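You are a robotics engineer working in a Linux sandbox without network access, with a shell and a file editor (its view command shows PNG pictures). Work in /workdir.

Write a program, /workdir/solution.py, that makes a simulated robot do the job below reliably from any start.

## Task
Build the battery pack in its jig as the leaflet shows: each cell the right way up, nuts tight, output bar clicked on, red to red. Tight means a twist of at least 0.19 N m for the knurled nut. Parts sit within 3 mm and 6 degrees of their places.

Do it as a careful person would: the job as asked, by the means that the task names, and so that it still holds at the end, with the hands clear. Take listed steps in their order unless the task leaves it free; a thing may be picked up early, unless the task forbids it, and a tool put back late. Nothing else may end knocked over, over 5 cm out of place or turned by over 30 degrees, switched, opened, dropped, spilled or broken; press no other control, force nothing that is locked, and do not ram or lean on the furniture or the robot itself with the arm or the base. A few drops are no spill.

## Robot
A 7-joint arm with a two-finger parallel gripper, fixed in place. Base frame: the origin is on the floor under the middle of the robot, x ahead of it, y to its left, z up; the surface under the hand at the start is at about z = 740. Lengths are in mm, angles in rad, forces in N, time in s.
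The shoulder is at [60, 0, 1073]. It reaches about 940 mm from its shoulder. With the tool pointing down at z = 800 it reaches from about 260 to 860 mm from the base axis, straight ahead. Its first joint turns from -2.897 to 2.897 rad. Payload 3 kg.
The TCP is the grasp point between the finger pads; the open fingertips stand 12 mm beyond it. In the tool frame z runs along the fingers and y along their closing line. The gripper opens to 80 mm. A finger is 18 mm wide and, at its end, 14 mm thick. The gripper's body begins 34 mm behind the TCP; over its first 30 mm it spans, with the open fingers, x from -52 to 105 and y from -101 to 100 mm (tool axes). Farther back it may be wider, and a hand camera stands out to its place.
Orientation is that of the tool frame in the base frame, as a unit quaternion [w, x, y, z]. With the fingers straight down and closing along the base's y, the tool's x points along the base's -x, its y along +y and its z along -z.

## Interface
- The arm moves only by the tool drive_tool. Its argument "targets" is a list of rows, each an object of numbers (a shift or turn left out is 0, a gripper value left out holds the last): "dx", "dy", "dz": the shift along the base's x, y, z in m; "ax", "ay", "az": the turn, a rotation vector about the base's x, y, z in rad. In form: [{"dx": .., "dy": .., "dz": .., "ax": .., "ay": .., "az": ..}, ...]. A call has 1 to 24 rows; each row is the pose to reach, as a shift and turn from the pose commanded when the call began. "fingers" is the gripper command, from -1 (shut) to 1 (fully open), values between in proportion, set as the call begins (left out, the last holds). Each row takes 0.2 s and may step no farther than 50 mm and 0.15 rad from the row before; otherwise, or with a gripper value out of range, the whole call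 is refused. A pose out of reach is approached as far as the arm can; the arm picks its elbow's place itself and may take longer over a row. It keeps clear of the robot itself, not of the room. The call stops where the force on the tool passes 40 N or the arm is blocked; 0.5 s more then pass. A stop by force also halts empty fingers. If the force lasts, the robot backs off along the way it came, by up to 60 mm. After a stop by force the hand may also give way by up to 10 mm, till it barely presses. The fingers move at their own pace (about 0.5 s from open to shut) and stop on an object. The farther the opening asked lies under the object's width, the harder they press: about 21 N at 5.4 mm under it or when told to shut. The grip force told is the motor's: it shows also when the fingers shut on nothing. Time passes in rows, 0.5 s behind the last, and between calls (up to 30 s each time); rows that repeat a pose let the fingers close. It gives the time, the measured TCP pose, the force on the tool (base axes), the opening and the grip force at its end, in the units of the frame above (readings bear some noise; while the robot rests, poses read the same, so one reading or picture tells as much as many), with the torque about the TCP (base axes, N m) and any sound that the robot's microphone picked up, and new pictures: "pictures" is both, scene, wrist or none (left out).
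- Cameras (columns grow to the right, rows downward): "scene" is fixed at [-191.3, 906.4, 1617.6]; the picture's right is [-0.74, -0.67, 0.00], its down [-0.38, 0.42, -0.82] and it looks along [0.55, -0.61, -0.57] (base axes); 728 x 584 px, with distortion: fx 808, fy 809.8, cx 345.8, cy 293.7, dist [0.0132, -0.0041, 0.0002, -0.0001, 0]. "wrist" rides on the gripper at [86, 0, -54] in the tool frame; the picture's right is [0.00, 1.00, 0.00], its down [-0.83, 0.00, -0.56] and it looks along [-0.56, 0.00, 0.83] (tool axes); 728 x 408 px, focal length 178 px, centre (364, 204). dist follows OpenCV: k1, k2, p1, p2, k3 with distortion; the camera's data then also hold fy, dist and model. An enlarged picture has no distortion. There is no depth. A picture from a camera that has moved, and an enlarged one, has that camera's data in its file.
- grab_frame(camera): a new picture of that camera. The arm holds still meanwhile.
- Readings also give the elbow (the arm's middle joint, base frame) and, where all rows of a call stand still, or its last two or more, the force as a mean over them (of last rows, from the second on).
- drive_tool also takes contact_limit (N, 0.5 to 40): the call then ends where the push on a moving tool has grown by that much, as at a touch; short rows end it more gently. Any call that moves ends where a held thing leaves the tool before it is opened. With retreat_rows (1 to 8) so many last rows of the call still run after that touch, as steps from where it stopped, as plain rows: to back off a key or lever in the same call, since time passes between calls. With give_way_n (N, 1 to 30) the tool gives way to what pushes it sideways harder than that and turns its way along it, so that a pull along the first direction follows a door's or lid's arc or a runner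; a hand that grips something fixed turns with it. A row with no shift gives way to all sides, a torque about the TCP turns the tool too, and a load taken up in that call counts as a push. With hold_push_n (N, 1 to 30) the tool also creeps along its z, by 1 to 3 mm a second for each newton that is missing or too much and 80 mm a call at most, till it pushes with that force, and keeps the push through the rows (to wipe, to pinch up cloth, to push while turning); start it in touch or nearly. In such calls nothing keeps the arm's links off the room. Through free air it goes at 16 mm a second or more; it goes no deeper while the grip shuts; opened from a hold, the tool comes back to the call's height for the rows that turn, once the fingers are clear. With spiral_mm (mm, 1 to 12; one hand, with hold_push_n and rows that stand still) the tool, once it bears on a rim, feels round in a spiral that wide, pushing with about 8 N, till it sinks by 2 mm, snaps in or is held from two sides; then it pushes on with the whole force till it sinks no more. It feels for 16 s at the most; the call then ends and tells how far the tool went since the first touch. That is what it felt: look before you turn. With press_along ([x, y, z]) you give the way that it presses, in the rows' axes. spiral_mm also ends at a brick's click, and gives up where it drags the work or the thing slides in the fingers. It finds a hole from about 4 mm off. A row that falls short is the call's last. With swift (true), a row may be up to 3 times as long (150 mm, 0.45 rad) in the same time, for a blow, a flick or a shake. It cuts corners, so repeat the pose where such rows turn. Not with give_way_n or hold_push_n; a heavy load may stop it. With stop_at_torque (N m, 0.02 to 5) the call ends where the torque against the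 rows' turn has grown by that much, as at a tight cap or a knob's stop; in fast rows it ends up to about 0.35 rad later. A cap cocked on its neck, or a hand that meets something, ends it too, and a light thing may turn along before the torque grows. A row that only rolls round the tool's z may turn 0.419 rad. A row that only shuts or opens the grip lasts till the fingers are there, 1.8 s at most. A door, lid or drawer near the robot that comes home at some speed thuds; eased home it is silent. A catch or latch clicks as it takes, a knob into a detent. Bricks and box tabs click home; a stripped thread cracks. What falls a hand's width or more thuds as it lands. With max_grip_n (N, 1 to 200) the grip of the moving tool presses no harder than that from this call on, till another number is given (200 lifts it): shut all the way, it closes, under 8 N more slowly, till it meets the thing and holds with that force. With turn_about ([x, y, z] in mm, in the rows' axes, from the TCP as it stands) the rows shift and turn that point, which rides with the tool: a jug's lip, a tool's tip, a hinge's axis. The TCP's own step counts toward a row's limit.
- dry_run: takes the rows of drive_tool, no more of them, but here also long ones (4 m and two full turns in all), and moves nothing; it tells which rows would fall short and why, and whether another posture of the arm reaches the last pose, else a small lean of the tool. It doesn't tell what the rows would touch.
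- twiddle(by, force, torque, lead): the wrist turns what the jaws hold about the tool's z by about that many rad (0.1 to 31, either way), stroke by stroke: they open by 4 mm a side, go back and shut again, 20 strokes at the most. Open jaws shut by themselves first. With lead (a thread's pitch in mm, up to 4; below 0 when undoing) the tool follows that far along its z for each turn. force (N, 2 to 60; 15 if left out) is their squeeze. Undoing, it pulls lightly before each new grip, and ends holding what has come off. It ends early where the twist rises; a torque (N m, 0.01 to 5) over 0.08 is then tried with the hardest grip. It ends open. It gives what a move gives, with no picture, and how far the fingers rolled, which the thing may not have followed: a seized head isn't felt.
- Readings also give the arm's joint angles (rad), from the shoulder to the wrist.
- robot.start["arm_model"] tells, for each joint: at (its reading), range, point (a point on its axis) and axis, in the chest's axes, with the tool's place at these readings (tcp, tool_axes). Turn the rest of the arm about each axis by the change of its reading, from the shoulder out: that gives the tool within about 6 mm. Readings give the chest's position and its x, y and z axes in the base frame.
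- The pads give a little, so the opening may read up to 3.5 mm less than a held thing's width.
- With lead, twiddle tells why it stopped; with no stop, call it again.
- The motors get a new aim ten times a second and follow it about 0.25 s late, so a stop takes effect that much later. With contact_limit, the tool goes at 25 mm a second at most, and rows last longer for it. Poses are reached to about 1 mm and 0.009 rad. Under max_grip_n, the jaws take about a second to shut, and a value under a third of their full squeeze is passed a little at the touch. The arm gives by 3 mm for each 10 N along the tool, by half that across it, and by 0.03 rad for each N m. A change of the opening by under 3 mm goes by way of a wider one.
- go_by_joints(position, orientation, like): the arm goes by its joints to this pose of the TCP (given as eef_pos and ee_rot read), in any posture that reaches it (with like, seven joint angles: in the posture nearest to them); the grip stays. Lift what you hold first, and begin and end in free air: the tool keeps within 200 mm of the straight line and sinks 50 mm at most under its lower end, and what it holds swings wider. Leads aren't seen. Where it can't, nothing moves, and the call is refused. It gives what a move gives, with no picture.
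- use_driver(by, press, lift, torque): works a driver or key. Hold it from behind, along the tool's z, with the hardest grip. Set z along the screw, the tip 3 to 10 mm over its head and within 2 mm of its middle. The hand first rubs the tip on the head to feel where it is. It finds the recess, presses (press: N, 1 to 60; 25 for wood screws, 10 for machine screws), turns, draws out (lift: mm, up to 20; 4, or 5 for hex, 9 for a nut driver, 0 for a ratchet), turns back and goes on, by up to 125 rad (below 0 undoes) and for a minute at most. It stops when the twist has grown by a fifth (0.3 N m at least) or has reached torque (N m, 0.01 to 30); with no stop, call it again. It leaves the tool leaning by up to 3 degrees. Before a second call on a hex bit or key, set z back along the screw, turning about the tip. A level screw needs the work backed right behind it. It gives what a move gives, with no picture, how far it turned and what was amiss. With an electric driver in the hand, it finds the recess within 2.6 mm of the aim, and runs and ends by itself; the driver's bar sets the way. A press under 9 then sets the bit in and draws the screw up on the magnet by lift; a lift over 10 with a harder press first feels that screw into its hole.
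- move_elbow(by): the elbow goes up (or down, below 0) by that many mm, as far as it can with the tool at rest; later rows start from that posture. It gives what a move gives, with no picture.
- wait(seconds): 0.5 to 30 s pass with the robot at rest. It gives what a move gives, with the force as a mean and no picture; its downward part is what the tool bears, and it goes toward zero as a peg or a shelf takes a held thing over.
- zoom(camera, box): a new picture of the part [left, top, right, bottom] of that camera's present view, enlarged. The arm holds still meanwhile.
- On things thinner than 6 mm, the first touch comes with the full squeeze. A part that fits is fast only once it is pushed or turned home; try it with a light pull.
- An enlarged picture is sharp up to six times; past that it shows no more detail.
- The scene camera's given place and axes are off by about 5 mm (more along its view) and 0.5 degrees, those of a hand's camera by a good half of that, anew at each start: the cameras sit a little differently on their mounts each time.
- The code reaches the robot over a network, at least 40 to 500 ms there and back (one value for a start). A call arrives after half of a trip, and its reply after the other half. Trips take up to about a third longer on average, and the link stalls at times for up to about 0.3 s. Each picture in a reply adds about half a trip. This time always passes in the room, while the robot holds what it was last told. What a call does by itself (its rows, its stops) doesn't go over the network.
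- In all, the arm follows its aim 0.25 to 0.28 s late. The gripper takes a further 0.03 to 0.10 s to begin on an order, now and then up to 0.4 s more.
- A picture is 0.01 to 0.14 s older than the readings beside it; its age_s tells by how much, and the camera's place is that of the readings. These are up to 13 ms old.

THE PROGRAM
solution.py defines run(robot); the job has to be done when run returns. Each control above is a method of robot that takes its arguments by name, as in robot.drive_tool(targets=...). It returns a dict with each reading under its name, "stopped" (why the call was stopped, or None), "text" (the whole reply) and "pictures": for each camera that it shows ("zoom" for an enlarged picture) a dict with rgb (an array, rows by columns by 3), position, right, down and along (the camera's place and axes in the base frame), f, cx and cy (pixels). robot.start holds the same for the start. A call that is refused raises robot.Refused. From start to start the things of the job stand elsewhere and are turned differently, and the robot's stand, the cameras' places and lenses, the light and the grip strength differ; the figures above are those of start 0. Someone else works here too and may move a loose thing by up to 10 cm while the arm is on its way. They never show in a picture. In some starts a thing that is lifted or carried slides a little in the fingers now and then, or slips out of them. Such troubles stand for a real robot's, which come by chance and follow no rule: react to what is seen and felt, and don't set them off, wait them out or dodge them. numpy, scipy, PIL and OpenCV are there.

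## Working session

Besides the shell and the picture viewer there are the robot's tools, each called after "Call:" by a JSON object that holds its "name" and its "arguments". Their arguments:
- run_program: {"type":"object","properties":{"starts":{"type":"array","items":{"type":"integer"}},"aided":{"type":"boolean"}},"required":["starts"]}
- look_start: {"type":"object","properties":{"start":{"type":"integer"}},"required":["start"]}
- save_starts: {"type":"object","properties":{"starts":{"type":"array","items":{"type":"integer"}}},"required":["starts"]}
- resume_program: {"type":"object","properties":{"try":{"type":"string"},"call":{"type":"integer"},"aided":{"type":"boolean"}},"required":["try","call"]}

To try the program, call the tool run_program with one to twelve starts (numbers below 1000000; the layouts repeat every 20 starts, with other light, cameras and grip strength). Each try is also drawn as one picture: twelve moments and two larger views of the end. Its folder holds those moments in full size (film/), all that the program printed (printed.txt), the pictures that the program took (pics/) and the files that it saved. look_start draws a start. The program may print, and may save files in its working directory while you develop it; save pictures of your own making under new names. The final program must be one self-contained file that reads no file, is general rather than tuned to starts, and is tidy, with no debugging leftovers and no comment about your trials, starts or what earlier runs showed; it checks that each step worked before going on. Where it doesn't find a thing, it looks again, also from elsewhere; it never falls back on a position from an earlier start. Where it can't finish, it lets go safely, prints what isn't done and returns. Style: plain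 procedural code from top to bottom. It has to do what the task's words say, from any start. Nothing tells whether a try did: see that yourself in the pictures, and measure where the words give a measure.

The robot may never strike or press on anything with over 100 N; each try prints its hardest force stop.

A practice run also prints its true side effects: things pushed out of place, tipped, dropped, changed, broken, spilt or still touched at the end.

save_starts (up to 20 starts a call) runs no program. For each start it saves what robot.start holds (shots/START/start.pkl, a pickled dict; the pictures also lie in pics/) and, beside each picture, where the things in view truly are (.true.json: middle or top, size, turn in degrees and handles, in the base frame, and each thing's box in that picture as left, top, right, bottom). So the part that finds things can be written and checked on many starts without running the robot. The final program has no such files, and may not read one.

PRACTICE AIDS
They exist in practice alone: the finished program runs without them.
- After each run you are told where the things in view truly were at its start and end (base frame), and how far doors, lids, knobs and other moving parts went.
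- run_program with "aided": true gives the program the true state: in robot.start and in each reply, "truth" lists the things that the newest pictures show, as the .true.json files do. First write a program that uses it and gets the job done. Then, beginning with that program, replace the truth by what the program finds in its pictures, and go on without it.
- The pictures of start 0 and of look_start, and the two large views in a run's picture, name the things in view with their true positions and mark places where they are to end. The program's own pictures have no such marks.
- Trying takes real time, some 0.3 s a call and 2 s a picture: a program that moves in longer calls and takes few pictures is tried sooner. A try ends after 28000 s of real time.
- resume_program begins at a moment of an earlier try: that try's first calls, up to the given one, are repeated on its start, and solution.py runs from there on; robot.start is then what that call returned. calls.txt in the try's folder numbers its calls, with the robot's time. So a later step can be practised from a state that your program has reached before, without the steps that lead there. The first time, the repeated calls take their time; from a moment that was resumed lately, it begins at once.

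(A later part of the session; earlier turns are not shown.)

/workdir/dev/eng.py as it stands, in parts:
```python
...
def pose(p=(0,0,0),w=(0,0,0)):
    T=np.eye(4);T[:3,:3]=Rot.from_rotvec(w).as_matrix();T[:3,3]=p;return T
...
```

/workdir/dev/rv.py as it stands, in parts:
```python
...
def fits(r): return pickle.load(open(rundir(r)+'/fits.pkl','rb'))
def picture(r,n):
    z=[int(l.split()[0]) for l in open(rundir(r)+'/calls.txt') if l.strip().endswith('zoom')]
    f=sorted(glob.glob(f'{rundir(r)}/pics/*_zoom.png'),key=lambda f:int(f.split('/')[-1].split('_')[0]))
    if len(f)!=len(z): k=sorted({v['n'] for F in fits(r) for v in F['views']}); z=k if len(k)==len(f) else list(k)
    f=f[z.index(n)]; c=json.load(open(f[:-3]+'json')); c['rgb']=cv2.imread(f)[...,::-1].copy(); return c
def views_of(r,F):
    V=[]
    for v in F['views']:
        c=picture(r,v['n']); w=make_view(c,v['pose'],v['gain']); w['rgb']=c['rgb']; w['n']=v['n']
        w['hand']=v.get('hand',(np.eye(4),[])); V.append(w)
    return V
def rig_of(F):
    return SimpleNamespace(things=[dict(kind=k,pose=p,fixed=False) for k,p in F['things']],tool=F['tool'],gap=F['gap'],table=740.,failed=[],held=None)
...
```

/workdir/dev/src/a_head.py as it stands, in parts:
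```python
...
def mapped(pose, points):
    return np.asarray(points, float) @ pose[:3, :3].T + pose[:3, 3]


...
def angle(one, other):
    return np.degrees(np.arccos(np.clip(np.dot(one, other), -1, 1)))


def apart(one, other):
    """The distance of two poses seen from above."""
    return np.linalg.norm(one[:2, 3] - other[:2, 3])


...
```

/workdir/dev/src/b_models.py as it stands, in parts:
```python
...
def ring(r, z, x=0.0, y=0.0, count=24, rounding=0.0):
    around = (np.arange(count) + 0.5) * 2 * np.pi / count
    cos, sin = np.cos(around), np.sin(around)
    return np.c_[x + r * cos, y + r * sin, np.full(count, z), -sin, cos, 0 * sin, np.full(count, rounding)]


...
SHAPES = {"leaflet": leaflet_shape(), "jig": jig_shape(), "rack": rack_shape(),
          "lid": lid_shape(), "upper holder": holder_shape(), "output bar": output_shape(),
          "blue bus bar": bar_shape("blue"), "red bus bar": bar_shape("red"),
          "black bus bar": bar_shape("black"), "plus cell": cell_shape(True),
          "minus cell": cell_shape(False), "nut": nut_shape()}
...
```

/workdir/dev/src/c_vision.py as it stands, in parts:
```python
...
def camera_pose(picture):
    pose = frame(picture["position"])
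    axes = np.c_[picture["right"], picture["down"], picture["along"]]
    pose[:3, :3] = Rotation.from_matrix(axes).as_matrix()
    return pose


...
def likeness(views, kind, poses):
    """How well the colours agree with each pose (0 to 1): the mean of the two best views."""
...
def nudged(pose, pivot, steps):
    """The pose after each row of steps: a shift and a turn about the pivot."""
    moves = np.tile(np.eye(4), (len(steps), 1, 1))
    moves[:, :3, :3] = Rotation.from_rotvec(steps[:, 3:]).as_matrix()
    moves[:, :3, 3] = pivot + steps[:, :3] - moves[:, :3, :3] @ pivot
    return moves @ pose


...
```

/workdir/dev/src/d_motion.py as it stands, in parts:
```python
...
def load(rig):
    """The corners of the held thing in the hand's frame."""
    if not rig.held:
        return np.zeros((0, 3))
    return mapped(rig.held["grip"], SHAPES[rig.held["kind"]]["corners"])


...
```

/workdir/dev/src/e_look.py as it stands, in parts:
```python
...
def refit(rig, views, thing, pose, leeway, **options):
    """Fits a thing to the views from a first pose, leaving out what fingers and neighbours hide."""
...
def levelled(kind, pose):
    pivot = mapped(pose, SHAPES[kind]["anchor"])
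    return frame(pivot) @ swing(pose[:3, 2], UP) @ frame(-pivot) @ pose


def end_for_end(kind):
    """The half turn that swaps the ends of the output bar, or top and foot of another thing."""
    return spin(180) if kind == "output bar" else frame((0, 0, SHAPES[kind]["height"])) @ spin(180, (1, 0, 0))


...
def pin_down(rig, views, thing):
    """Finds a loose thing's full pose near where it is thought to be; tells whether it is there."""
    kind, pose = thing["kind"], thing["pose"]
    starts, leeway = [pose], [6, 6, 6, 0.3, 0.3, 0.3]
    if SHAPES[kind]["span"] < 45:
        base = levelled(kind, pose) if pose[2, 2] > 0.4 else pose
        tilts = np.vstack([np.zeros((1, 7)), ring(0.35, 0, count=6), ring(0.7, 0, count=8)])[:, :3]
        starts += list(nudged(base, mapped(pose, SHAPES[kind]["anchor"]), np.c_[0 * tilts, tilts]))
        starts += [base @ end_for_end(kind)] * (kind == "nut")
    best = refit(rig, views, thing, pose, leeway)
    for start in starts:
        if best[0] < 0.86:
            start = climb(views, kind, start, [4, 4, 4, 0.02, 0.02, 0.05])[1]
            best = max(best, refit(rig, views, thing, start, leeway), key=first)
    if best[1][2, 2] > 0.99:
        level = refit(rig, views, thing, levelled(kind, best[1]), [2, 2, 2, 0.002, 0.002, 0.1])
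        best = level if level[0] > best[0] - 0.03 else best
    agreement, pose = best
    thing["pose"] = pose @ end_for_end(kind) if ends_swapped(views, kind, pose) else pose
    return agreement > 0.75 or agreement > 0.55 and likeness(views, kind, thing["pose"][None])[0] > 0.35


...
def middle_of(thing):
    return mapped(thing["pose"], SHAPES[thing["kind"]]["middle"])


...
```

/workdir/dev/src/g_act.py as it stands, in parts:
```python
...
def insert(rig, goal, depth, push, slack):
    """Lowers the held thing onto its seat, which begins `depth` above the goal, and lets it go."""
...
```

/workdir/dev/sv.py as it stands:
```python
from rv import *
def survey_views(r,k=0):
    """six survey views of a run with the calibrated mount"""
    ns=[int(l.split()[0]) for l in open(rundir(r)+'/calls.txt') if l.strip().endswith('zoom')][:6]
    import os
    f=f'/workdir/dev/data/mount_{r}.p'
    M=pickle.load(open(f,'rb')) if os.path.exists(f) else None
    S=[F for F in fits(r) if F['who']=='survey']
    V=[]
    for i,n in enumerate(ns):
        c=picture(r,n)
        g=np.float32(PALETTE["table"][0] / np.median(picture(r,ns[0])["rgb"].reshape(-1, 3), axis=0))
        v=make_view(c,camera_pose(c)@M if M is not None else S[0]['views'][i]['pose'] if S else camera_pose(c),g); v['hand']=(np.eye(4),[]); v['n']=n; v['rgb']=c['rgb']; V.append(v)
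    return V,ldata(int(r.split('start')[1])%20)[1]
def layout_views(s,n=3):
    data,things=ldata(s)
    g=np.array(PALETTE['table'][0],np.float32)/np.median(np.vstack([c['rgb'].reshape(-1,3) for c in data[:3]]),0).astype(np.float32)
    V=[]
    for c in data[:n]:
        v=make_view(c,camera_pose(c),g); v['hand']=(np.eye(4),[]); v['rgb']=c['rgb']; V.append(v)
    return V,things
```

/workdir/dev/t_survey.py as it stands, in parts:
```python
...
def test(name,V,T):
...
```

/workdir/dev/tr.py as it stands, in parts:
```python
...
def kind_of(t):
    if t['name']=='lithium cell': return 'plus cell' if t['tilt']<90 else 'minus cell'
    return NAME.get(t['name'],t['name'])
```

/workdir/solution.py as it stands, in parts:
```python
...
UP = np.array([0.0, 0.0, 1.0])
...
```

```bash
cd /workdir; export OMP_NUM_THREADS=1; python3 - <<'EOF'
p='dev/src/e_look.py'; s=open(p).read()
a=s.index('        base = levelled(kind, pose) if'); b=s.index('    best = refit(rig, views, thing, pose, leeway)')
s=s[:a]+'''        tilts = np.vstack([np.zeros((1, 7)), ring(0.35, 0, count=6), ring(0.7, 0, count=8)])[:, :3]
        for base in [levelled(kind, pose)] + [pose] * int(pose[2, 2] < 0.4):
            starts += list(nudged(base, mapped(pose, SHAPES[kind]["anchor"]), np.c_[0 * tilts, tilts]))
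        starts += [levelled(kind, pose) @ end_for_end(kind)] * (kind == "nut")
'''+s[b:]
open(p,'w').write(s)
EOF
cat > dev/t_pin.py <<'EOF'
import sys,time,os; sys.path.insert(0,'/workdir/dev')
from t_survey import *
for r in sys.argv[1:]:
    V,T=survey_views(r); R=test(r,V,T); M=pickle.load(open(f'/workdir/dev/data/mount_{r}.p','rb'))
    seen=set(); out=[]
    for F in fits(r):
        key=tuple(v['n'] for v in F['views'])
        if F['who']!='pin_down' or key in seen: continue
        seen.add(key); W=views_of(r,F)
        for v in W: v['pose']=camera_pose(picture(r,v['n']))@M
        c=[x for x in R.things if x['kind']==F['kind'] and apart(x['pose'],F['start'])<20]
        th=dict(kind=F['kind'],pose=c[0]['pose'] if c else F['start'],fixed=False); t0=time.time(); rig=rig_of(F)
        ok=pin_down(rig,W,th); a=refit(rig,W,th,th['pose'],[1e-3]*6,search=.5)[0]
        t=min((t for t in T if kind_of(t)==F['kind']),key=lambda t:np.linalg.norm(middle_of(th)-t['centre'])); e=np.linalg.norm(middle_of(th)-t['centre'])
        out.append(f"{F['kind'][:4]}{'' if ok else ' FAIL'} a{a*100:.0f} l{100*likeness(W,th['kind'],th['pose'][None])[0]:.0f} e{e:.1f} t{angle(th['pose'][:3,2],UP):.0f}/{t['tilt']%180} {time.time()-t0:.0f}s")
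    print('; '.join(out))
EOF
(python3 dev/t_pin.py 019_start0 019_start1 > /tmp/a.txt 2>&1 &  python3 dev/t_pin.py 019_start2 019_start5 > /tmp/b.txt 2>&1; wait); cat /tmp/a.txt /tmp/b.txt | grep -v " jig "
```

```text
Traceback (most recent call last):
  File "/workdir/dev/t_pin.py", line 13, in <module>
    ok=pin_down(rig,W,th); a=refit(rig,W,th,th['pose'],[1e-3]*6,search=.5)[0]
  File "<string>", line 750, in pin_down
  File "<string>", line 712, in refit
KeyError: 'board'
Traceback (most recent call last):
  File "/workdir/dev/t_pin.py", line 13, in <module>
    ok=pin_down(rig,W,th); a=refit(rig,W,th,th['pose'],[1e-3]*6,search=.5)[0]
  File "<string>", line 750, in pin_down
  File "<string>", line 712, in refit
KeyError: 'board'
```

```bash
cd /workdir; ls; ls dev dev/src; wc -l dev/src/*.py; cat dev/make.sh; cat dev/src/a_head.py dev/src/b_models.py
```

```text
__pycache__
dev
pics
runs
shots
solution.py
start0
dev:
base.py
cal1.npy
cal1.py
cal2.py
collect_motion.py
data
debug.py
eng.py
f_black.png
f_blue.png
f_cellm.png
f_cellp.png
f_lid.png
f_nut.png
f_out.png
f_red.png
f_upper.png
fin_a.png
fin_b.png
geo.py
geo2.py
ld.py
m1.png
m2.png
m3.png
make.sh
mont.py
rv.py
src
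sv.py
t_cal.py
t_dbg.py
t_dims.py
t_hunt.py
t_pin.py
t_survey.py
tr.py
util.py

dev/src:
a_head.py
b_models.py
c_vision.py
d_motion.py
e_look.py
f_plan.py
g_act.py
h_run.py
   95 dev/src/a_head.py
  211 dev/src/b_models.py
  233 dev/src/c_vision.py
  142 dev/src/d_motion.py
  239 dev/src/e_look.py
  120 dev/src/f_plan.py
  216 dev/src/g_act.py
   68 dev/src/h_run.py
 1324 total
#!/bin/bash
cd /workdir
for f in dev/src/*.py; do cat $f; echo; done | cat -s | python3 -c "
import sys,re
s=sys.stdin.read().rstrip()+'\n'
s=re.sub(r'\n\n(def |class |# -----)',r'\n\n\n\1',s)
s=re.sub(r'(# -----[^\n]*)\n\n\n',r'\1\n\n',s)
s=re.sub(r'(\n    [^\n]*)\n\n([A-Z_]+ = |# [A-Z])',r'\1\n\n\n\2',s)
sys.stdout.write(s)" > solution.py
[ "$1" = final ] || cat dev/debug.py $1 >> solution.py
python3 -m py_compile solution.py && wc -l solution.py
"""Builds the battery pack in its jig: cells, upper holder, bus bars, lid, nuts, output bar.

Lengths are in mm. A pose is a 4 x 4 matrix in the base frame. Every part has its origin in the
middle of its foot, with z up; the jig has its x axis pointing to the red post.
"""
import re
from functools import cache
from itertools import product
from operator import itemgetter
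from types import SimpleNamespace

import cv2
import numpy as np
from scipy.spatial import ConvexHull, cKDTree
from scipy.spatial.transform import Rotation

UP = np.array([0.0, 0.0, 1.0])
SHOULDER = np.array([60.0, 0.0, 1073.0])
first = itemgetter(0)


# ---------------------------------------------------------------- geometry

def frame(at=(0, 0, 0), turn=(0, 0, 0)):
    pose = np.eye(4)
    pose[:3, :3] = Rotation.from_rotvec(turn).as_matrix()
    pose[:3, 3] = at
    return pose


def spin(degrees, axis=UP):
    return frame(turn=np.radians(degrees) * np.asarray(axis, float))


def inverse(pose):
    return np.linalg.inv(pose)


def mapped(pose, points):
    return np.asarray(points, float) @ pose[:3, :3].T + pose[:3, 3]


def placed(poses, points):
    """The points under each of many poses."""
    return points @ poses[:, :3, :3].transpose(0, 2, 1) + poses[:, None, :3, 3]


def within(area, points):
    """Which points lie over a convex area, given by the equations of its sides."""
    return (points[:, :2] @ area[:, :2].T + area[:, 2]).max(1) < 0


def raised(pose, by):
    return frame((0, 0, by)) @ pose


def unit(vector):
    return vector / np.maximum(np.linalg.norm(vector, axis=-1, keepdims=True), 1e-9)


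def turn_between(start, end):
    return Rotation.from_matrix(end[:3, :3] @ start[:3, :3].T).as_rotvec()


def swing(start, end):
    """The smallest turn that takes one unit vector to another."""
    axis = np.cross(start, end)
    return frame(turn=unit(axis) * np.arctan2(np.linalg.norm(axis), np.dot(start, end)))


def angle(one, other):
    return np.degrees(np.arccos(np.clip(np.dot(one, other), -1, 1)))


def apart(one, other):
    """The distance of two poses seen from above."""
    return np.linalg.norm(one[:2, 3] - other[:2, 3])


def bearing(point):
    return np.degrees(np.arctan2(point[1] - SHOULDER[1], point[0] - SHOULDER[0]))


def radius(point):
    return np.linalg.norm(point[:2] - SHOULDER[:2])


def polar(distance, degrees, z):
    return mapped(spin(degrees), [distance, 0, z]) + [*SHOULDER[:2], 0]


def hand_pose(at, yaw, lean=0.0):
    """Fingers down, the camera trailing the heading yaw; lean points the fingers along it."""
    return frame(at) @ spin(yaw) @ spin(180 - lean, (0, 1, 0))


# ---------------------------------------------------------------- shapes of the things

def rectangle(half_x, half_y, x=0.0, y=0.0):
    return [(x - half_x, y - half_y), (x + half_x, y - half_y),
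            (x + half_x, y + half_y), (x - half_x, y + half_y)]


def circle(r, x=0.0, y=0.0):
    around = np.radians(np.arange(0, 360, 22.5))
    return np.c_[x + r * np.cos(around), y + r * np.sin(around)]


def hull(corners, colour=None):
    corners = np.asarray(corners, float)
    planes = np.unique(ConvexHull(corners).equations.round(6), axis=0)
    return {"planes": planes, "corners": corners, "colour": colour, "opaque": np.ptp(corners[:, 2]) > 1}


def block(outline, bottom, top, colour=None):
    return hull([(*corner, z) for corner in outline for z in (bottom, top)], colour)


def mark(outline, z, colour=None):
    return block(outline, z - 0.1, z + 0.1, colour)


def line(start, end, count, rounding=0.0):
    """Edge samples: rows of a point, the edge's direction and the radius it is rounded with."""
    start, end = np.array(start, float), np.array(end, float)
    shares = np.linspace(0, 1, count + 2)[1:-1, None]
    return np.c_[start + (end - start) * shares, np.tile([*unit(end - start), rounding], (count, 1))]


def rod(r, bottom, top, x=0.0, count=8):
    return line((x, 0, bottom), (x, 0, top), count, r)


def loop(outline, z, pitch, rounding=0.0):
    sides = zip(outline, [*outline[1:], outline[0]])
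    return np.vstack([line((*a, z), (*b, z), max(2, int(np.hypot(*np.subtract(b, a)) / pitch)), rounding)
                      for a, b in sides])


def ring(r, z, x=0.0, y=0.0, count=24, rounding=0.0):
    around = (np.arange(count) + 0.5) * 2 * np.pi / count
    cos, sin = np.cos(around), np.sin(around)
    return np.c_[x + r * cos, y + r * sin, np.full(count, z), -sin, cos, 0 * sin, np.full(count, rounding)]


def crossing(solid, origins, directions, shrink=0.0):
    """Where each ray enters and leaves a convex solid; it misses if it leaves first."""
    normals, offsets = solid["planes"][:, :3], solid["planes"][:, 3]
    rate = np.broadcast_to(directions @ normals.T, (len(origins), len(normals)))
    reach = -(origins @ normals.T + offsets + shrink) / np.where(abs(rate) < 1e-9, 1e-9, rate)
    entering = rate <= -1e-9
    return np.where(entering, reach, -np.inf).max(1), np.where(entering, np.inf, reach).min(1)


def hidden(points, eye, solids, shrink=0.5):
    covered = np.zeros(len(points), bool)
    for solid in solids:
        enter, leave = crossing(solid, points, eye - points, shrink)
        covered |= np.maximum(enter, 0) < np.minimum(leave, 1)
    return covered


def surface(solids, pitch):
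    """Points spread over the solids' faces, for judging clearances."""
    clouds = []
    for solid in solids:
        corners = solid["corners"]
        for a, b, c in corners[ConvexHull(corners).simplices]:
            steps = int(max(np.linalg.norm([b - a, c - a, c - b], axis=1)) / pitch * 1.5) + 1
            u, v = np.mgrid[:steps + 1, :steps + 1].reshape(2, -1, 1) / steps
            clouds.append((a + u * (b - a) + v * (c - a))[(u + v)[:, 0] < 1.001])
    cloud = np.vstack([solid["corners"] for solid in solids] + clouds)
    return cloud[np.unique(np.round(cloud / pitch * 1.5), axis=0, return_index=True)[1]]


def shape(solids, edges, repeat=180, pitch=4):
    """The model of a thing that looks the same every `repeat` degrees, or all round for 0."""
    corners = np.vstack([solid["corners"] for solid in solids])
    middle = (corners.min(0) + corners.max(0)) / 2
    return {"solids": solids, "edges": np.vstack(edges), "groups": edges, "repeat": repeat,
            "corners": corners, "middle": middle, "cloud": surface(solids, pitch),
            "anchor": np.vstack(edges)[:, :3].mean(0),
            "span": np.linalg.norm(corners - middle, axis=1).max(), "height": corners[:, 2].max()}


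HOLES = [(x, y) for x in (40.5, 13.5, -13.5, -40.5) for y in (21, -21)]
STUDS = (-82, 82)
PINS = (-40.5, 0, 40.5)
LID_TOP = 91.7
TIGHT = 0.19
EARS = [(96, -11), (96, 11), (90, 17), (-90, 17), (-96, 11), (-96, -11), (-90, -17), (90, -17)]
HALF_PLATE = [(57, -36), (57, -17), (90, -17), (96, -11), (96, 11), (90, 17), (57, 17), (57, 36)]
PLATE = HALF_PLATE + [(-x, -y) for x, y in HALF_PLATE]


def jig_shape():
    solids = [block(rectangle(111, 51), 0, 5, "white"), block(rectangle(57, 36), 5, 27, "slate")]
    solids += [mark(circle(12, x, y), 27) for x, y in HOLES]
    for x, colour in zip(STUDS, ("black", "red")):
        solids += [block(rectangle(19.5, 17, np.sign(x) * 76.5), 5, 15, colour),
                   block(circle(7, x), 15, 66, colour), block(circle(3, x), 66, 105.4)]
    edges = [loop(rectangle(57, 36), 27, 6)] + [ring(12, 27, x, y) for x, y in HOLES]
    edges += [rod(3, 72, 100, x) for x in STUDS] + [rod(6.9, 30, 62, x) for x in STUDS]
    return shape(solids, edges, repeat=360)


def cell_shape(plus_up):
    if plus_up:
        solids = [block(circle(10.5), 0, 65, "teal"), block(circle(10.5), 65, 69.5, "red"),
                  block(circle(4.8), 69.5, 70, "metal"), mark(circle(8.8), 0, "metal")]
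        edges = [ring(10.0, 69.5, count=36), ring(4.8, 69.4), ring(8.8, 0)]
    else:
        solids = [block(circle(10.5), 5, 70, "teal"), block(circle(10.5), 0.5, 5), mark(circle(8.8), 70, "metal")]
        edges = [ring(10.0, 70), ring(8.8, 70, count=36), ring(4.8, 0.6)]
    return shape(solids, edges + [rod(10.5, 16, 65, count=16)], repeat=0, pitch=3)


def holder_shape():
    solids = [block(rectangle(57, 36), 0, 13, "yellow"), block(EARS, 0, 13, "yellow")]
    solids += [block(rectangle(55, 1.25, 0, y), 13, 18, "yellow") for y in (-34.15, 34.15)]
    solids += [block(rectangle(1, 34, x), 13, 18, "yellow") for x in (-54, -27, 27, 54)]
    solids += [mark(circle(11, x, y), 13, "not yellow") for x, y in HOLES]
    edges = [loop(PLATE, 0, 7), loop(PLATE, 13, 7), loop(rectangle(53.1, 32.9), 18, 7)]
    edges += [line((x, -32, 18), (x, 32, 18), 9) for x in (-28, -26, 26, 28)]
    edges += [ring(11, 13, x, y, 14) for x, y in HOLES] + [ring(3.3, 13, x, 0, 12) for x in STUDS]
    return shape(solids, edges, pitch=3)


def bar_shape(colour):
    half = 25 if colour == "blue" else 11.85
    solids = [block(rectangle(half, 32), 0, 6, colour), block(circle(5.9), 6, 27, "brass")]
    edges = [loop(rectangle(half - 1.2, 30.7), 5, 3, 1.2), loop(rectangle(half - 0.9, 31), 0.6, 3, 0.7),
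             ring(4.5, 26.85, count=32), rod(5.9, 9, 23)]
    for y in (-20, 20) * (colour != "blue"):
        strokes = [rectangle(5.6, 1.35, 0, y)] + [rectangle(1.35, 5.6, 0, y)] * (colour == "red")
        solids += [mark(stroke, 6.6) for stroke in strokes]
        signs = np.vstack([loop(stroke, 6.7, 1.5) for stroke in strokes])
        edges += [signs[np.abs(signs[:, :2] - (0, y)).max(1) > 2]]
    return shape(solids, edges, pitch=3)


def lid_shape():
    solids = [block(rectangle(57, 36), 0, 5, "white"), block(EARS, 0, 5, "white")]
    solids += [mark(circle(7, x), 5, "not white") for x in PINS]
    edges = [loop(PLATE, z, 5) for z in (0, 5)]
    edges += [ring(7, 5, x) for x in PINS] + [ring(3.3, 5, x, 0, 12) for x in STUDS]
    return shape(solids, edges, pitch=3)


def nut_shape():
    solids = [mark(circle(3.35), 15), mark(circle(3.35), 0), block(circle(12.4), 4, 15), block(circle(7), 0, 4)]
    solids += [mark(circle(r), z, "metal") for r, z in ((11.8, 14.95), (11.8, 4), (7, 0.05))]
    edges = [ring(11.75, 15, count=40), ring(3.35, 15), ring(12.6, 4, count=12), rod(12.8, 5, 14, count=3),
             ring(7, 0, count=16), ring(3.35, 0)]
    return shape(solids, edges, repeat=0, pitch=3)


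def output_shape():
    solids = [block(rectangle(54, 13), 0, 21, "orange"), block(rectangle(8.5, 4.75), 21, 29, "yellow"),
              block(circle(8, 40.5), 21, 22.3, "red"), block(circle(8, -40.5), 21, 22.3, "black")]
    edges = [line((-48, y, z), (48, y, z), 20) for y in (-13, 13) for z in (0, 21)]
    edges += [line((x, -7, z), (x, 7, z), 6) for x in (-54, 54) for z in (0, 21)]
    edges += [ring(8, 22.3, x) for x in (-40.5, 40.5)] + [loop(rectangle(8.5, 4.75), 29, 2)]
    return shape(solids, edges, repeat=360, pitch=3)


def rack_shape():
    holes = [(x, y) for x in (-70.5, -23.5, 23.5, 70.5) for y in (-28, 28)]
    solids = [block(rectangle(92.5, 50), 0, 19, "beige")] + [mark(circle(13, x, y), 19) for x, y in holes]
    edges = [line((-82, y, 19), (82, y, 19), 24) for y in (-50, 50)]
    edges += [line((x, -40, 19), (x, 40, 19), 12) for x in (-92.5, 92.5)]
    return shape(solids, edges, pitch=5)


def leaflet_shape():
    sheet = hull([(x, y, z) for x, z in ((0, 0), (150, 265), (193, 0)) for y in (-210, 210)], "white")
    edges = [line((0, -210, 1), (0, 210, 1), 40)] + [line((0, y, 1), (100, y, 177), 20) for y in (-210, 210)]
    return shape([sheet], edges, repeat=360, pitch=12)


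SHAPES = {"leaflet": leaflet_shape(), "jig": jig_shape(), "rack": rack_shape(),
          "lid": lid_shape(), "upper holder": holder_shape(), "output bar": output_shape(),
          "blue bus bar": bar_shape("blue"), "red bus bar": bar_shape("red"),
          "black bus bar": bar_shape("black"), "plus cell": cell_shape(True),
          "minus cell": cell_shape(False), "nut": nut_shape()}


# What lies on the table: kind, count, usual height over the table, and by how many degrees it may be tipped.
INVENTORY = [("rack", 1, 0, []), ("lid", 1, 11, [0]), ("upper holder", 1, 2, [0]), ("output bar", 1, 4, [0, 90]),
             ("blue bus bar", 1, 3, [0, 25, 132]), ("red bus bar", 1, 3, [0, 25, 106]),
             ("black bus bar", 1, 3, [0, 25, 106]), ("plus cell", 4, 3, [0, 30, 60, 90, 180]),
             ("minus cell", 4, 4, [0, 30, 60, 90, 180]), ("nut", 2, 4, [0, 40, 70, 110, 180])]


def hand_boxes(opening):
    """The hand as boxes in its own frame, each a middle and half sizes; the fingers come first."""
    fingers = [((0, side * (opening + thick) / 2, z), (9, thick / 2, half))
               for thick, z, half in ((14, 3, 9), (20, -10, 4), (26, -24, 10)) for side in (1, -1)]
    body = [((0, 0, -72), (32, 101, 38)), ((-42, 0, -67), (10, 45, 33)),
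            ((68, 0, -62), (37, 25, 28)), ((0, 0, -185), (55, 55, 75))]
    return np.array(fingers + body, float)


def hand_corners(opening):
    signs = np.mgrid[-1:2:2, -1:2:2, -1:2:2].reshape(3, -1).T
    return np.vstack([middle + signs * half for middle, half in hand_boxes(opening)])
```

```bash
cd /workdir; cat dev/src/c_vision.py dev/src/d_motion.py
```

```text
# ---------------------------------------------------------------- finding things in pictures

# Colour once the picture is balanced on the table, tolerance in tint, tolerance in brightness.
PALETTE = {"table": ((110, 128, 118), 0.06, 0.7), "white": ((175, 175, 177), 0.08, 0.45),
           "metal": ((150, 151, 155), 0.075, 0.6), "beige": ((128, 125, 115), 0.055, 0.45),
           "wood": ((136, 115, 89), 0.12, 0.5), "slate": ((72, 74, 82), 0.13, 0.45),
           "black": ((32, 32, 33), 0.2, 0.6), "red": ((146, 44, 42), 0.35, 0.7),
           "orange": ((163, 84, 32), 0.25, 0.7), "yellow": ((150, 122, 33), 0.28, 0.9),
           "brass": ((130, 100, 32), 0.35, 1.0), "blue": ((41, 68, 129), 0.3, 0.8),
           "teal": ((32, 90, 82), 0.4, 0.9)}


def tint(rgb):
    logs = np.log(np.asarray(rgb, np.float32) + 8)
    return np.stack([logs[..., 0] - logs[..., 1], logs[..., 2] - logs[..., 1], logs.max(-1)], -1)


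def camera_pose(picture):
    pose = frame(picture["position"])
    axes = np.c_[picture["right"], picture["down"], picture["along"]]
    pose[:3, :3] = Rotation.from_matrix(axes).as_matrix()
    return pose


def make_view(picture, pose, gain):
    rgb = picture["rgb"] * gain
    glare = np.clip((picture["rgb"].min(2, keepdims=True) - np.float32(225)) / 20, 0, 1)
    rgb += glare * (rgb.max(2, keepdims=True) - rgb)
    return {"pose": pose, "f": picture["f"], "centre": np.array([picture["cx"], picture["cy"]]) - 0.5,
            "size": np.array(rgb.shape[1::-1]), "maps": {}, "blockers": [],
            "tint": tint(cv2.GaussianBlur(rgb, (0, 0), 0.6)),
            "smooth": cv2.GaussianBlur(np.sqrt(rgb * 255), (0, 0), 0.9)}


def pixels(view, points):
    local = mapped(inverse(view["pose"]), points)
    return local[..., :2] / np.maximum(local[..., 2:], 1) * view["f"] + view["centre"]


def framed(view, spots, border=0):
    return ((spots >= border) & (spots <= view["size"] - 1 - border)).all(-1)


def colour_at(view, colour, points):
    """How much each point looks like the colour (0 to 1), and whether it is in the picture."""
    name = colour.split()[-1]
    if name not in view["maps"]:
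        rgb, tint_room, light_room = PALETTE[name]
        off = (((view["tint"] - tint(rgb)) / np.float32([tint_room, tint_room, light_room])) ** 2).sum(-1)
        view["maps"][name] = 1 / (1 + off ** 3)
    spots = pixels(view, points)
    inside = framed(view, spots)
    column, row = np.moveaxis((spots * inside[..., None] + 0.5).astype(int), -1, 0)
    value = view["maps"][name][row, column]
    return (value if colour == name else 1 - value) * inside, inside


def share_of(views, colour, points):
    """For each set of points, how much of what the views show of it has the colour."""
    value, inside = np.sum([colour_at(view, colour, points) for view in views], axis=(0, -1))
    return value / (inside + points.shape[-2] / 4)


@cache
def looks(kind, facing):
    """Sample points by colour for the thing seen from a direction, with a halo of other colour."""
    model = SHAPES[kind]
    span, axes = model["span"], swing(UP, unit(np.array(facing) + 1e-6))
    pitch = min(span, 14 + span / 3) / 12
    grid = np.mgrid[-span - 9:span + 9:pitch, -span - 9:span + 9:pitch].reshape(2, -1).T
    origins = mapped(axes, np.c_[grid, np.full(len(grid), span)]) + model["middle"]
    spans = np.array([crossing(solid, origins, -axes[:3, 2]) for solid in model["solids"]])
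    depths = np.where(spans[:, 0] < spans[:, 1], spans[:, 0], np.inf)
    depth, hit = depths.min(0), np.isfinite(depths.min(0))
    colours = np.array([solid["colour"] or "" for solid in model["solids"]], object)[depths.argmin(0)]
    if (colours[hit] != "").mean() < 0.2:
        return []
    gap, nearest = cKDTree(grid[hit]).query(grid)
    halo = (gap > 2.5) & (gap < 3.5 + 1.5 * pitch)
    colours[halo] = "not " + next(solid["colour"] for solid in model["solids"] if solid["colour"])
    depth[halo] = depth[hit][nearest[halo]] + 2
    groups = []
    for name in sorted(set(colours[hit | halo]) - {""}):
        chosen = np.flatnonzero((hit | halo) & (colours == name))
        weight = np.sqrt(len(chosen))
        chosen = np.random.default_rng(0).permutation(chosen)[:int(3 * weight)]
        groups.append((name, origins[chosen] - depth[chosen, None] * axes[:3, 2], weight))
    return groups


def colour_match(view, groups, poses):
    if not groups:
        return 0
    total, seen, weights = 0, 0, sum(weight for _, _, weight in groups)
    for colour, points, weight in groups:
        value, inside = colour_at(view, colour, placed(poses, points))
        total += weight * np.log(0.03 + value.sum(1) / np.maximum(inside.sum(1), 1))
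        seen += weight * inside.mean(1)
    return np.exp(total / weights) * np.minimum(1, seen / weights / 0.8) ** 2


def likeness(views, kind, poses):
    """How well the colours agree with each pose (0 to 1): the mean of the two best views."""
    middles, scores = poses[:, :3] @ [*SHAPES[kind]["middle"], 1], np.zeros((len(views), len(poses)))
    for view, row in zip(views, scores):
        facings = np.round(3 * np.einsum("nij,ni->nj", poses[:, :3, :3], unit(view["pose"][:3, 3] - middles)))
        codes = np.where(framed(view, pixels(view, middles)), facings @ (1, 7, 49), 0)
        for code in set(codes) - {0}:
            chosen = codes == code
            row[chosen] = colour_match(view, looks(kind, tuple(facings[chosen][0])), poses[chosen])
    return np.sort(scores, axis=0)[-2:].mean(0)


def nudged(pose, pivot, steps):
    """The pose after each row of steps: a shift and a turn about the pivot."""
    moves = np.tile(np.eye(4), (len(steps), 1, 1))
    moves[:, :3, :3] = Rotation.from_rotvec(steps[:, 3:]).as_matrix()
    moves[:, :3, 3] = pivot + steps[:, :3] - moves[:, :3, :3] @ pivot
    return moves @ pose


def climb(views, kind, pose, spread, axes=np.eye(3)):
    """Improves a pose by colour; spread tells how far to search along and about the axes."""
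    pivot, both = mapped(pose, SHAPES[kind]["anchor"]), np.kron(np.eye(2), axes.T)
    random, mean, spread = np.random.default_rng(0), np.zeros(6), np.array(spread, float)
    for _ in range(5):
        steps = mean + random.normal(size=(120, 6)) * spread
        best = steps[np.argsort(likeness(views, kind, nudged(pose, pivot, steps @ both)))[-10:]]
        mean, spread = best.mean(0), 0.65 * best.std(0) + 0.3 * spread
    pose = nudged(pose, pivot, mean[None] @ both)
    return likeness(views, kind, pose)[0], pose[0]


def hunt(views, kind, rest, area, most):
    """Searches an area for the thing resting as `rest` at any heading; gives (score, pose) pairs."""
    groups = [group for group in looks(kind, tuple(np.round(3 * rest[2, :3]))) if "not" not in group[0]]
    colour, points, _ = max(groups, key=itemgetter(2))
    points = mapped(rest, points)
    middle = points.mean(0)
    size = np.linalg.norm(points - middle, axis=1).max()
    pitch = np.clip(size / 9, 4, 22)
    grid = np.mgrid[150:1050:pitch, -700:800:pitch, 0:1].reshape(3, -1).T
    grid = grid[within(area, grid)]
    core, halo = (ring(r, middle[2], count=8)[:, :3] for r in (min(size / 2, 11 if size < 100 else 45), size + 8))
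    hints = np.array([colour_at(view, colour, grid[:, None] + core)[0].mean(1) for view in views])
    keep = hints.max(0) > 0.3
    grid, hints = grid[keep], hints[:, keep]
    hints *= [1 - 0.8 * colour_at(view, colour, grid[:, None] + halo)[0].mean(1) for view in views]
    grid = grid[np.argsort(-np.sort(hints, axis=0)[-2:].sum(0))[:700]]
    headings = np.arange(0, (SHAPES[kind]["repeat"] if rest[2, 2] > 0.99 else 360) or 1, 15)
    turned = np.array([spin(heading) @ frame(-middle * (1, 1, 0)) @ rest for heading in headings])
    spots, poses = np.repeat(grid, len(headings), axis=0), np.tile(turned, (len(grid), 1, 1))
    poses[:, :3, 3] += spots
    scores, found = likeness(views, kind, poses), []
    while len(found) < most and scores.max(initial=0) > 0.3:
        best = scores.argmax()
        found.append((scores[best], poses[best]))
        scores[np.linalg.norm(spots - spots[best], axis=1) < max(15, 0.6 * size)] = 0
    return found


def edges_seen(kind, eye):
    """The edge samples that show from a place in the thing's frame; rounded ones only as outlines."""
    model = SHAPES[kind]
    rounded = model["edges"][model["edges"][:, 6] > 0]
    samples = np.vstack([model["edges"], rounded * (1, 1, 1, -1, -1, -1, 1)])
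    rays, rounding = unit(samples[:, :3] - eye), samples[:, 6:]
    samples[:, :3] += rounding * unit(np.cross(rays, samples[:, 3:6]))
    return samples[~hidden(samples[:, :3] + 2.5 * rays * (rounding > 0), eye, model["solids"])]


def edge_equations(view, kind, pose, reach, pivot):
    """For each visible edge sample: how it moves with the pose, and how far off the picture's edge is."""
    eye = view["pose"][:3, 3]
    samples = edges_seen(kind, mapped(inverse(pose), eye))
    points = mapped(pose, samples[:, :3])
    spots = pixels(view, points)
    visible = framed(view, spots, 4)
    for place, solids in view["blockers"]:
        back = inverse(place)
        visible &= ~hidden(mapped(back, points), mapped(back, eye), solids, -0.7)
    if visible.sum() < 6:
        return np.zeros((0, 6)), np.zeros(0), np.zeros(0, bool), 1.0
    points, spots = points[visible], spots[visible]
    along = unit(pixels(view, points + 0.1 * samples[visible, 3:6] @ pose[:3, :3].T) - spots)
    across = along[:, ::-1] * (-1, 1)
    scale = view["f"] / ((points - eye) @ view["pose"][:3, 2])
    room = max(2.0, reach * np.median(scale))
    steps = np.arange(-room - 1.5, room + 1.6, 0.5)
    lanes = spots[:, None] + across[:, None] * steps[:, None]
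    profile = sum(cv2.remap(view["smooth"], (lanes + along[:, None] * shift).astype(np.float32), None,
                            cv2.INTER_LINEAR, borderMode=cv2.BORDER_REPLICATE) for shift in (-1.5, 0, 1.5))
    slope = np.linalg.norm(profile[:, 2:] - profile[:, :-2], axis=2) / 3
    before, here, after, steps = slope[:, :-2], slope[:, 1:-1], slope[:, 2:], steps[2:-2]
    merit = np.minimum(here, 14) * ((here >= after) & (here > before)) * np.exp(-1.4 * (steps / room) ** 2)
    pick = np.arange(len(spots)), merit.argmax(1)
    bend = np.minimum(before[pick] - 2 * here[pick] + after[pick], -1e-6)
    offsets = steps[pick[1]] + np.clip(0.25 * (before[pick] - after[pick]) / bend, -0.5, 0.5)
    depthward = ((spots - view["centre"]) * across).sum(1) / view["f"]
    pull = np.c_[across, -depthward] @ view["pose"][:3, :3].T * scale[:, None]
    found = (merit[pick] > 0) & (here[pick] > 2.5)
    return np.c_[pull, np.cross(points - pivot, pull)], offsets, found, np.median(scale)


def robust_step(rows, offsets, tolerance, stiffness, drift):
    """Least squares that discounts outliers, with a spring holding the answer near a prior."""
    step = np.zeros(len(drift))
    for loosen in (3, 2, 1.3, 1, 1):
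        weights = 1 / (1 + ((rows @ step - offsets) / (tolerance * loosen)) ** 2) / tolerance ** 2
        weighted = rows.T * weights / 8
        step = np.linalg.solve(weighted @ rows + stiffness, weighted @ offsets - stiffness @ drift)
    return step


def fit(views, kind, pose, leeway, axes=np.eye(3), search=4):
    """Fits the thing's edges to the pictures; gives the share of edges that agree, and the pose.

    leeway tells how far the answer is expected to lie from the given pose, along and about the axes,
    and search how far aside the edges are looked for.
    """
    both = np.kron(np.eye(2), axes)
    stiffness, drift = both @ np.diag(np.array(leeway, float) ** -2) @ both.T, np.zeros(6)
    for reach in np.geomspace(search, 0.5, 1 + round(2 * np.log2(2 * search))):
        pivot = mapped(pose, SHAPES[kind]["anchor"])
        parts = [edge_equations(view, kind, pose, reach, pivot) for view in views]
        rows, offsets, found = (np.concatenate([part[k] for part in parts]) for k in range(3))
        tolerance = np.concatenate([np.full(len(part[1]), max(0.5, reach * part[3] / 6)) for part in parts])
        step = robust_step(rows[found], offsets[found], tolerance[found], stiffness, drift)
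        pose, drift = nudged(pose, pivot, step[None])[0], drift + step
    agree = found & (abs(rows @ step - offsets) < 2.2 * tolerance)
    return agree.sum() / max(len(agree), 30), pose


# ---------------------------------------------------------------- moving the arm

class Setback(Exception):
    """A step did not work out as planned."""


def note(rig, reply):
    w, x, y, z = reply["ee_rot"]
    rig.tool = frame(reply["eef_pos"], Rotation.from_quat([x, y, z, w]).as_rotvec())
    rig.gap = reply["finger_gap"]
    return reply


def attitude(pose):
    """Place, lean and heading of the hand, the heading unwound as the last joint has it."""
    lean, ahead = swing(-UP, pose[:3, 2]), bearing(pose[:3, 3])
    side = lean[:3, :3].T @ pose[:3, 0]
    heading = np.degrees(np.arctan2(-side[1], -side[0]))
    return np.r_[pose[:3, 3], turn_between(np.eye(4), lean), (heading - ahead + 135) % 360 - 135 + ahead]


def twist(pose):
    """The hand's heading from the arm's own, in degrees."""
    return attitude(pose)[6] - bearing(pose[:3, 3])


def reachable(pose):
    """Whether the arm gets there with its elbow up and its wrist joints off their ends."""
    along = pose[:3, 2]
    inward = SHOULDER - (pose[:3, 3] - 207 * along)
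    wrist = 88 * unit(inward - along * (inward @ along)) - inward
    stretch, side = np.linalg.norm(wrist), unit(np.cross(UP, wrist))
    if not 330 < stretch < 712:
        return False
    dip = np.arccos((stretch ** 2 + 47600) / (786 * stretch)) + 0.21
    forearm = np.cos(dip) * unit(wrist) + np.sin(dip) * np.cross(side, unit(wrist))
    return np.cross(forearm, along) @ side > -0.2 and abs(twist(pose) - 45) < 151 - 50 * abs(along @ side)


def within_reach(pose):
    """The pose, drawn toward the robot or away from it as far as the arm needs."""
    inward = np.r_[unit(SHOULDER[:2] - pose[:2, 3]), 0] * np.sign(radius(pose[:3, 3]) - 500)
    shifted = (frame(inward * by) @ pose for by in range(0, 200, 5))
    return next(filter(reachable, shifted), pose)


def route(start, end, pace=45):
    """Poses that ease from start to end, at most pace apart."""
    origin, change = attitude(start), attitude(end) - attitude(start)
    if abs(change[6]) > 340:
        change[6] -= np.sign(change[6]) * 360
    turn = np.linalg.norm(change[3:6]) + np.radians(abs(change[6]))
    count = int(np.ceil(1.5 * max(np.linalg.norm(change[:3]) / pace, turn / 0.14, 0.1)))
    shares = np.arange(1, count + 1) / count
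    stages = origin + change * (shares ** 2 * (3 - 2 * shares))[:, None]
    return [frame(stage[:3], stage[3:6]) @ hand_pose((0, 0, 0), stage[6]) for stage in stages]


def rows_from(start, poses):
    steps = [np.r_[(pose[:3, 3] - start[:3, 3]) / 1000, turn_between(start, pose)] for pose in poses]
    return [dict(zip(("dx", "dy", "dz", "ax", "ay", "az"), step.tolist())) for step in steps]


def drive(rig, poses, **options):
    """Runs through the poses until something stops the arm; gives the last reply."""
    start = rig.tool
    for done in range(0, len(poses), 24):
        part = poses[done:done + 24]
        reply, start = note(rig, rig.robot.drive_tool(targets=rows_from(start, part), **options)), part[-1]
        if reply["stopped"]:
            break
    return reply


def check_hold(rig):
    if rig.held and abs(rig.gap - rig.held["width"]) > 3.5:
        kind, rig.held = rig.held["kind"], None
        raise Setback(f"the {kind} is not in the fingers")


def move(rig, *waypoints, pace=45):
    poses = [rig.tool]
    for waypoint in waypoints:
        poses += route(poses[-1], waypoint, pace)
    reply = drive(rig, poses[1:] + poses[-1:])
    check_hold(rig)
    if reply["stopped"] or np.linalg.norm(rig.tool[:3, 3] - poses[-1][:3, 3]) > 12:
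        raise Setback(f"the arm did not get there: {reply['stopped'] or 'out of reach'}")


def settle(rig, pose, tolerance):
    """Takes out what is left of the error after a move."""
    probes = load(rig) if rig.held else ring(25, 0, count=4)[:, :3]
    for _ in range(6):
        errors = mapped(rig.tool, probes) - mapped(pose, probes)
        if np.linalg.norm(errors * (1, 1, 0.35), axis=1).max() < tolerance:
            return
        move(rig, pose)


def feel(rig, pose, limit, pace=2.0):
    """Creeps to the pose, but no farther than to a touch of `limit` newtons."""
    count = int(np.linalg.norm(pose[:3, 3] - rig.tool[:3, 3]) / pace) + 1
    step = np.r_[pose[:3, 3] - rig.tool[:3, 3], turn_between(rig.tool, pose)]
    poses = nudged(rig.tool, rig.tool[:3, 3], np.outer(np.r_[1:count + 1, count] / count, step))
    reply = drive(rig, list(poses), contact_limit=limit)
    check_hold(rig)
    return reply


def set_fingers(rig, opening):
    drive(rig, [rig.tool] * 4, fingers=float(np.clip(opening / 40 - 1, -1, 1)))


def load(rig):
    """The corners of the held thing in the hand's frame."""
    if not rig.held:
        return np.zeros((0, 3))
    return mapped(rig.held["grip"], SHAPES[rig.held["kind"]]["corners"])


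def aloft(rig, pose, least=160):
    """The pose, raised until the hand and a thing held in it pass over all the work."""
    lowest = mapped(pose, np.vstack([hand_corners(80), load(rig)]))[:, 2].min()
    return raised(pose, max(0, rig.table + 125 - lowest, rig.table + least - pose[2, 3]))


def travel(rig, pose):
    """Goes up, across and down to the pose."""
    move(rig, within_reach(aloft(rig, rig.tool)), within_reach(aloft(rig, pose)), pose)


def unwind(rig, pose):
    """Goes to a pose in free air with the elbow upright."""
    x, y, z, w = Rotation.from_matrix(pose[:3, :3]).as_quat().tolist()
    posture = [float(np.radians(bearing(pose[:3, 3]))), 0.3, 0, 1.55, 0, 0.9, 0]
    move(rig, within_reach(aloft(rig, rig.tool)), within_reach(aloft(rig, rig.tool, 250)))
    try:
        note(rig, rig.robot.go_by_joints(position=pose[:3, 3].tolist(), orientation=[w, x, y, z], like=posture))
    except rig.robot.Refused:
        move(rig, pose)
```

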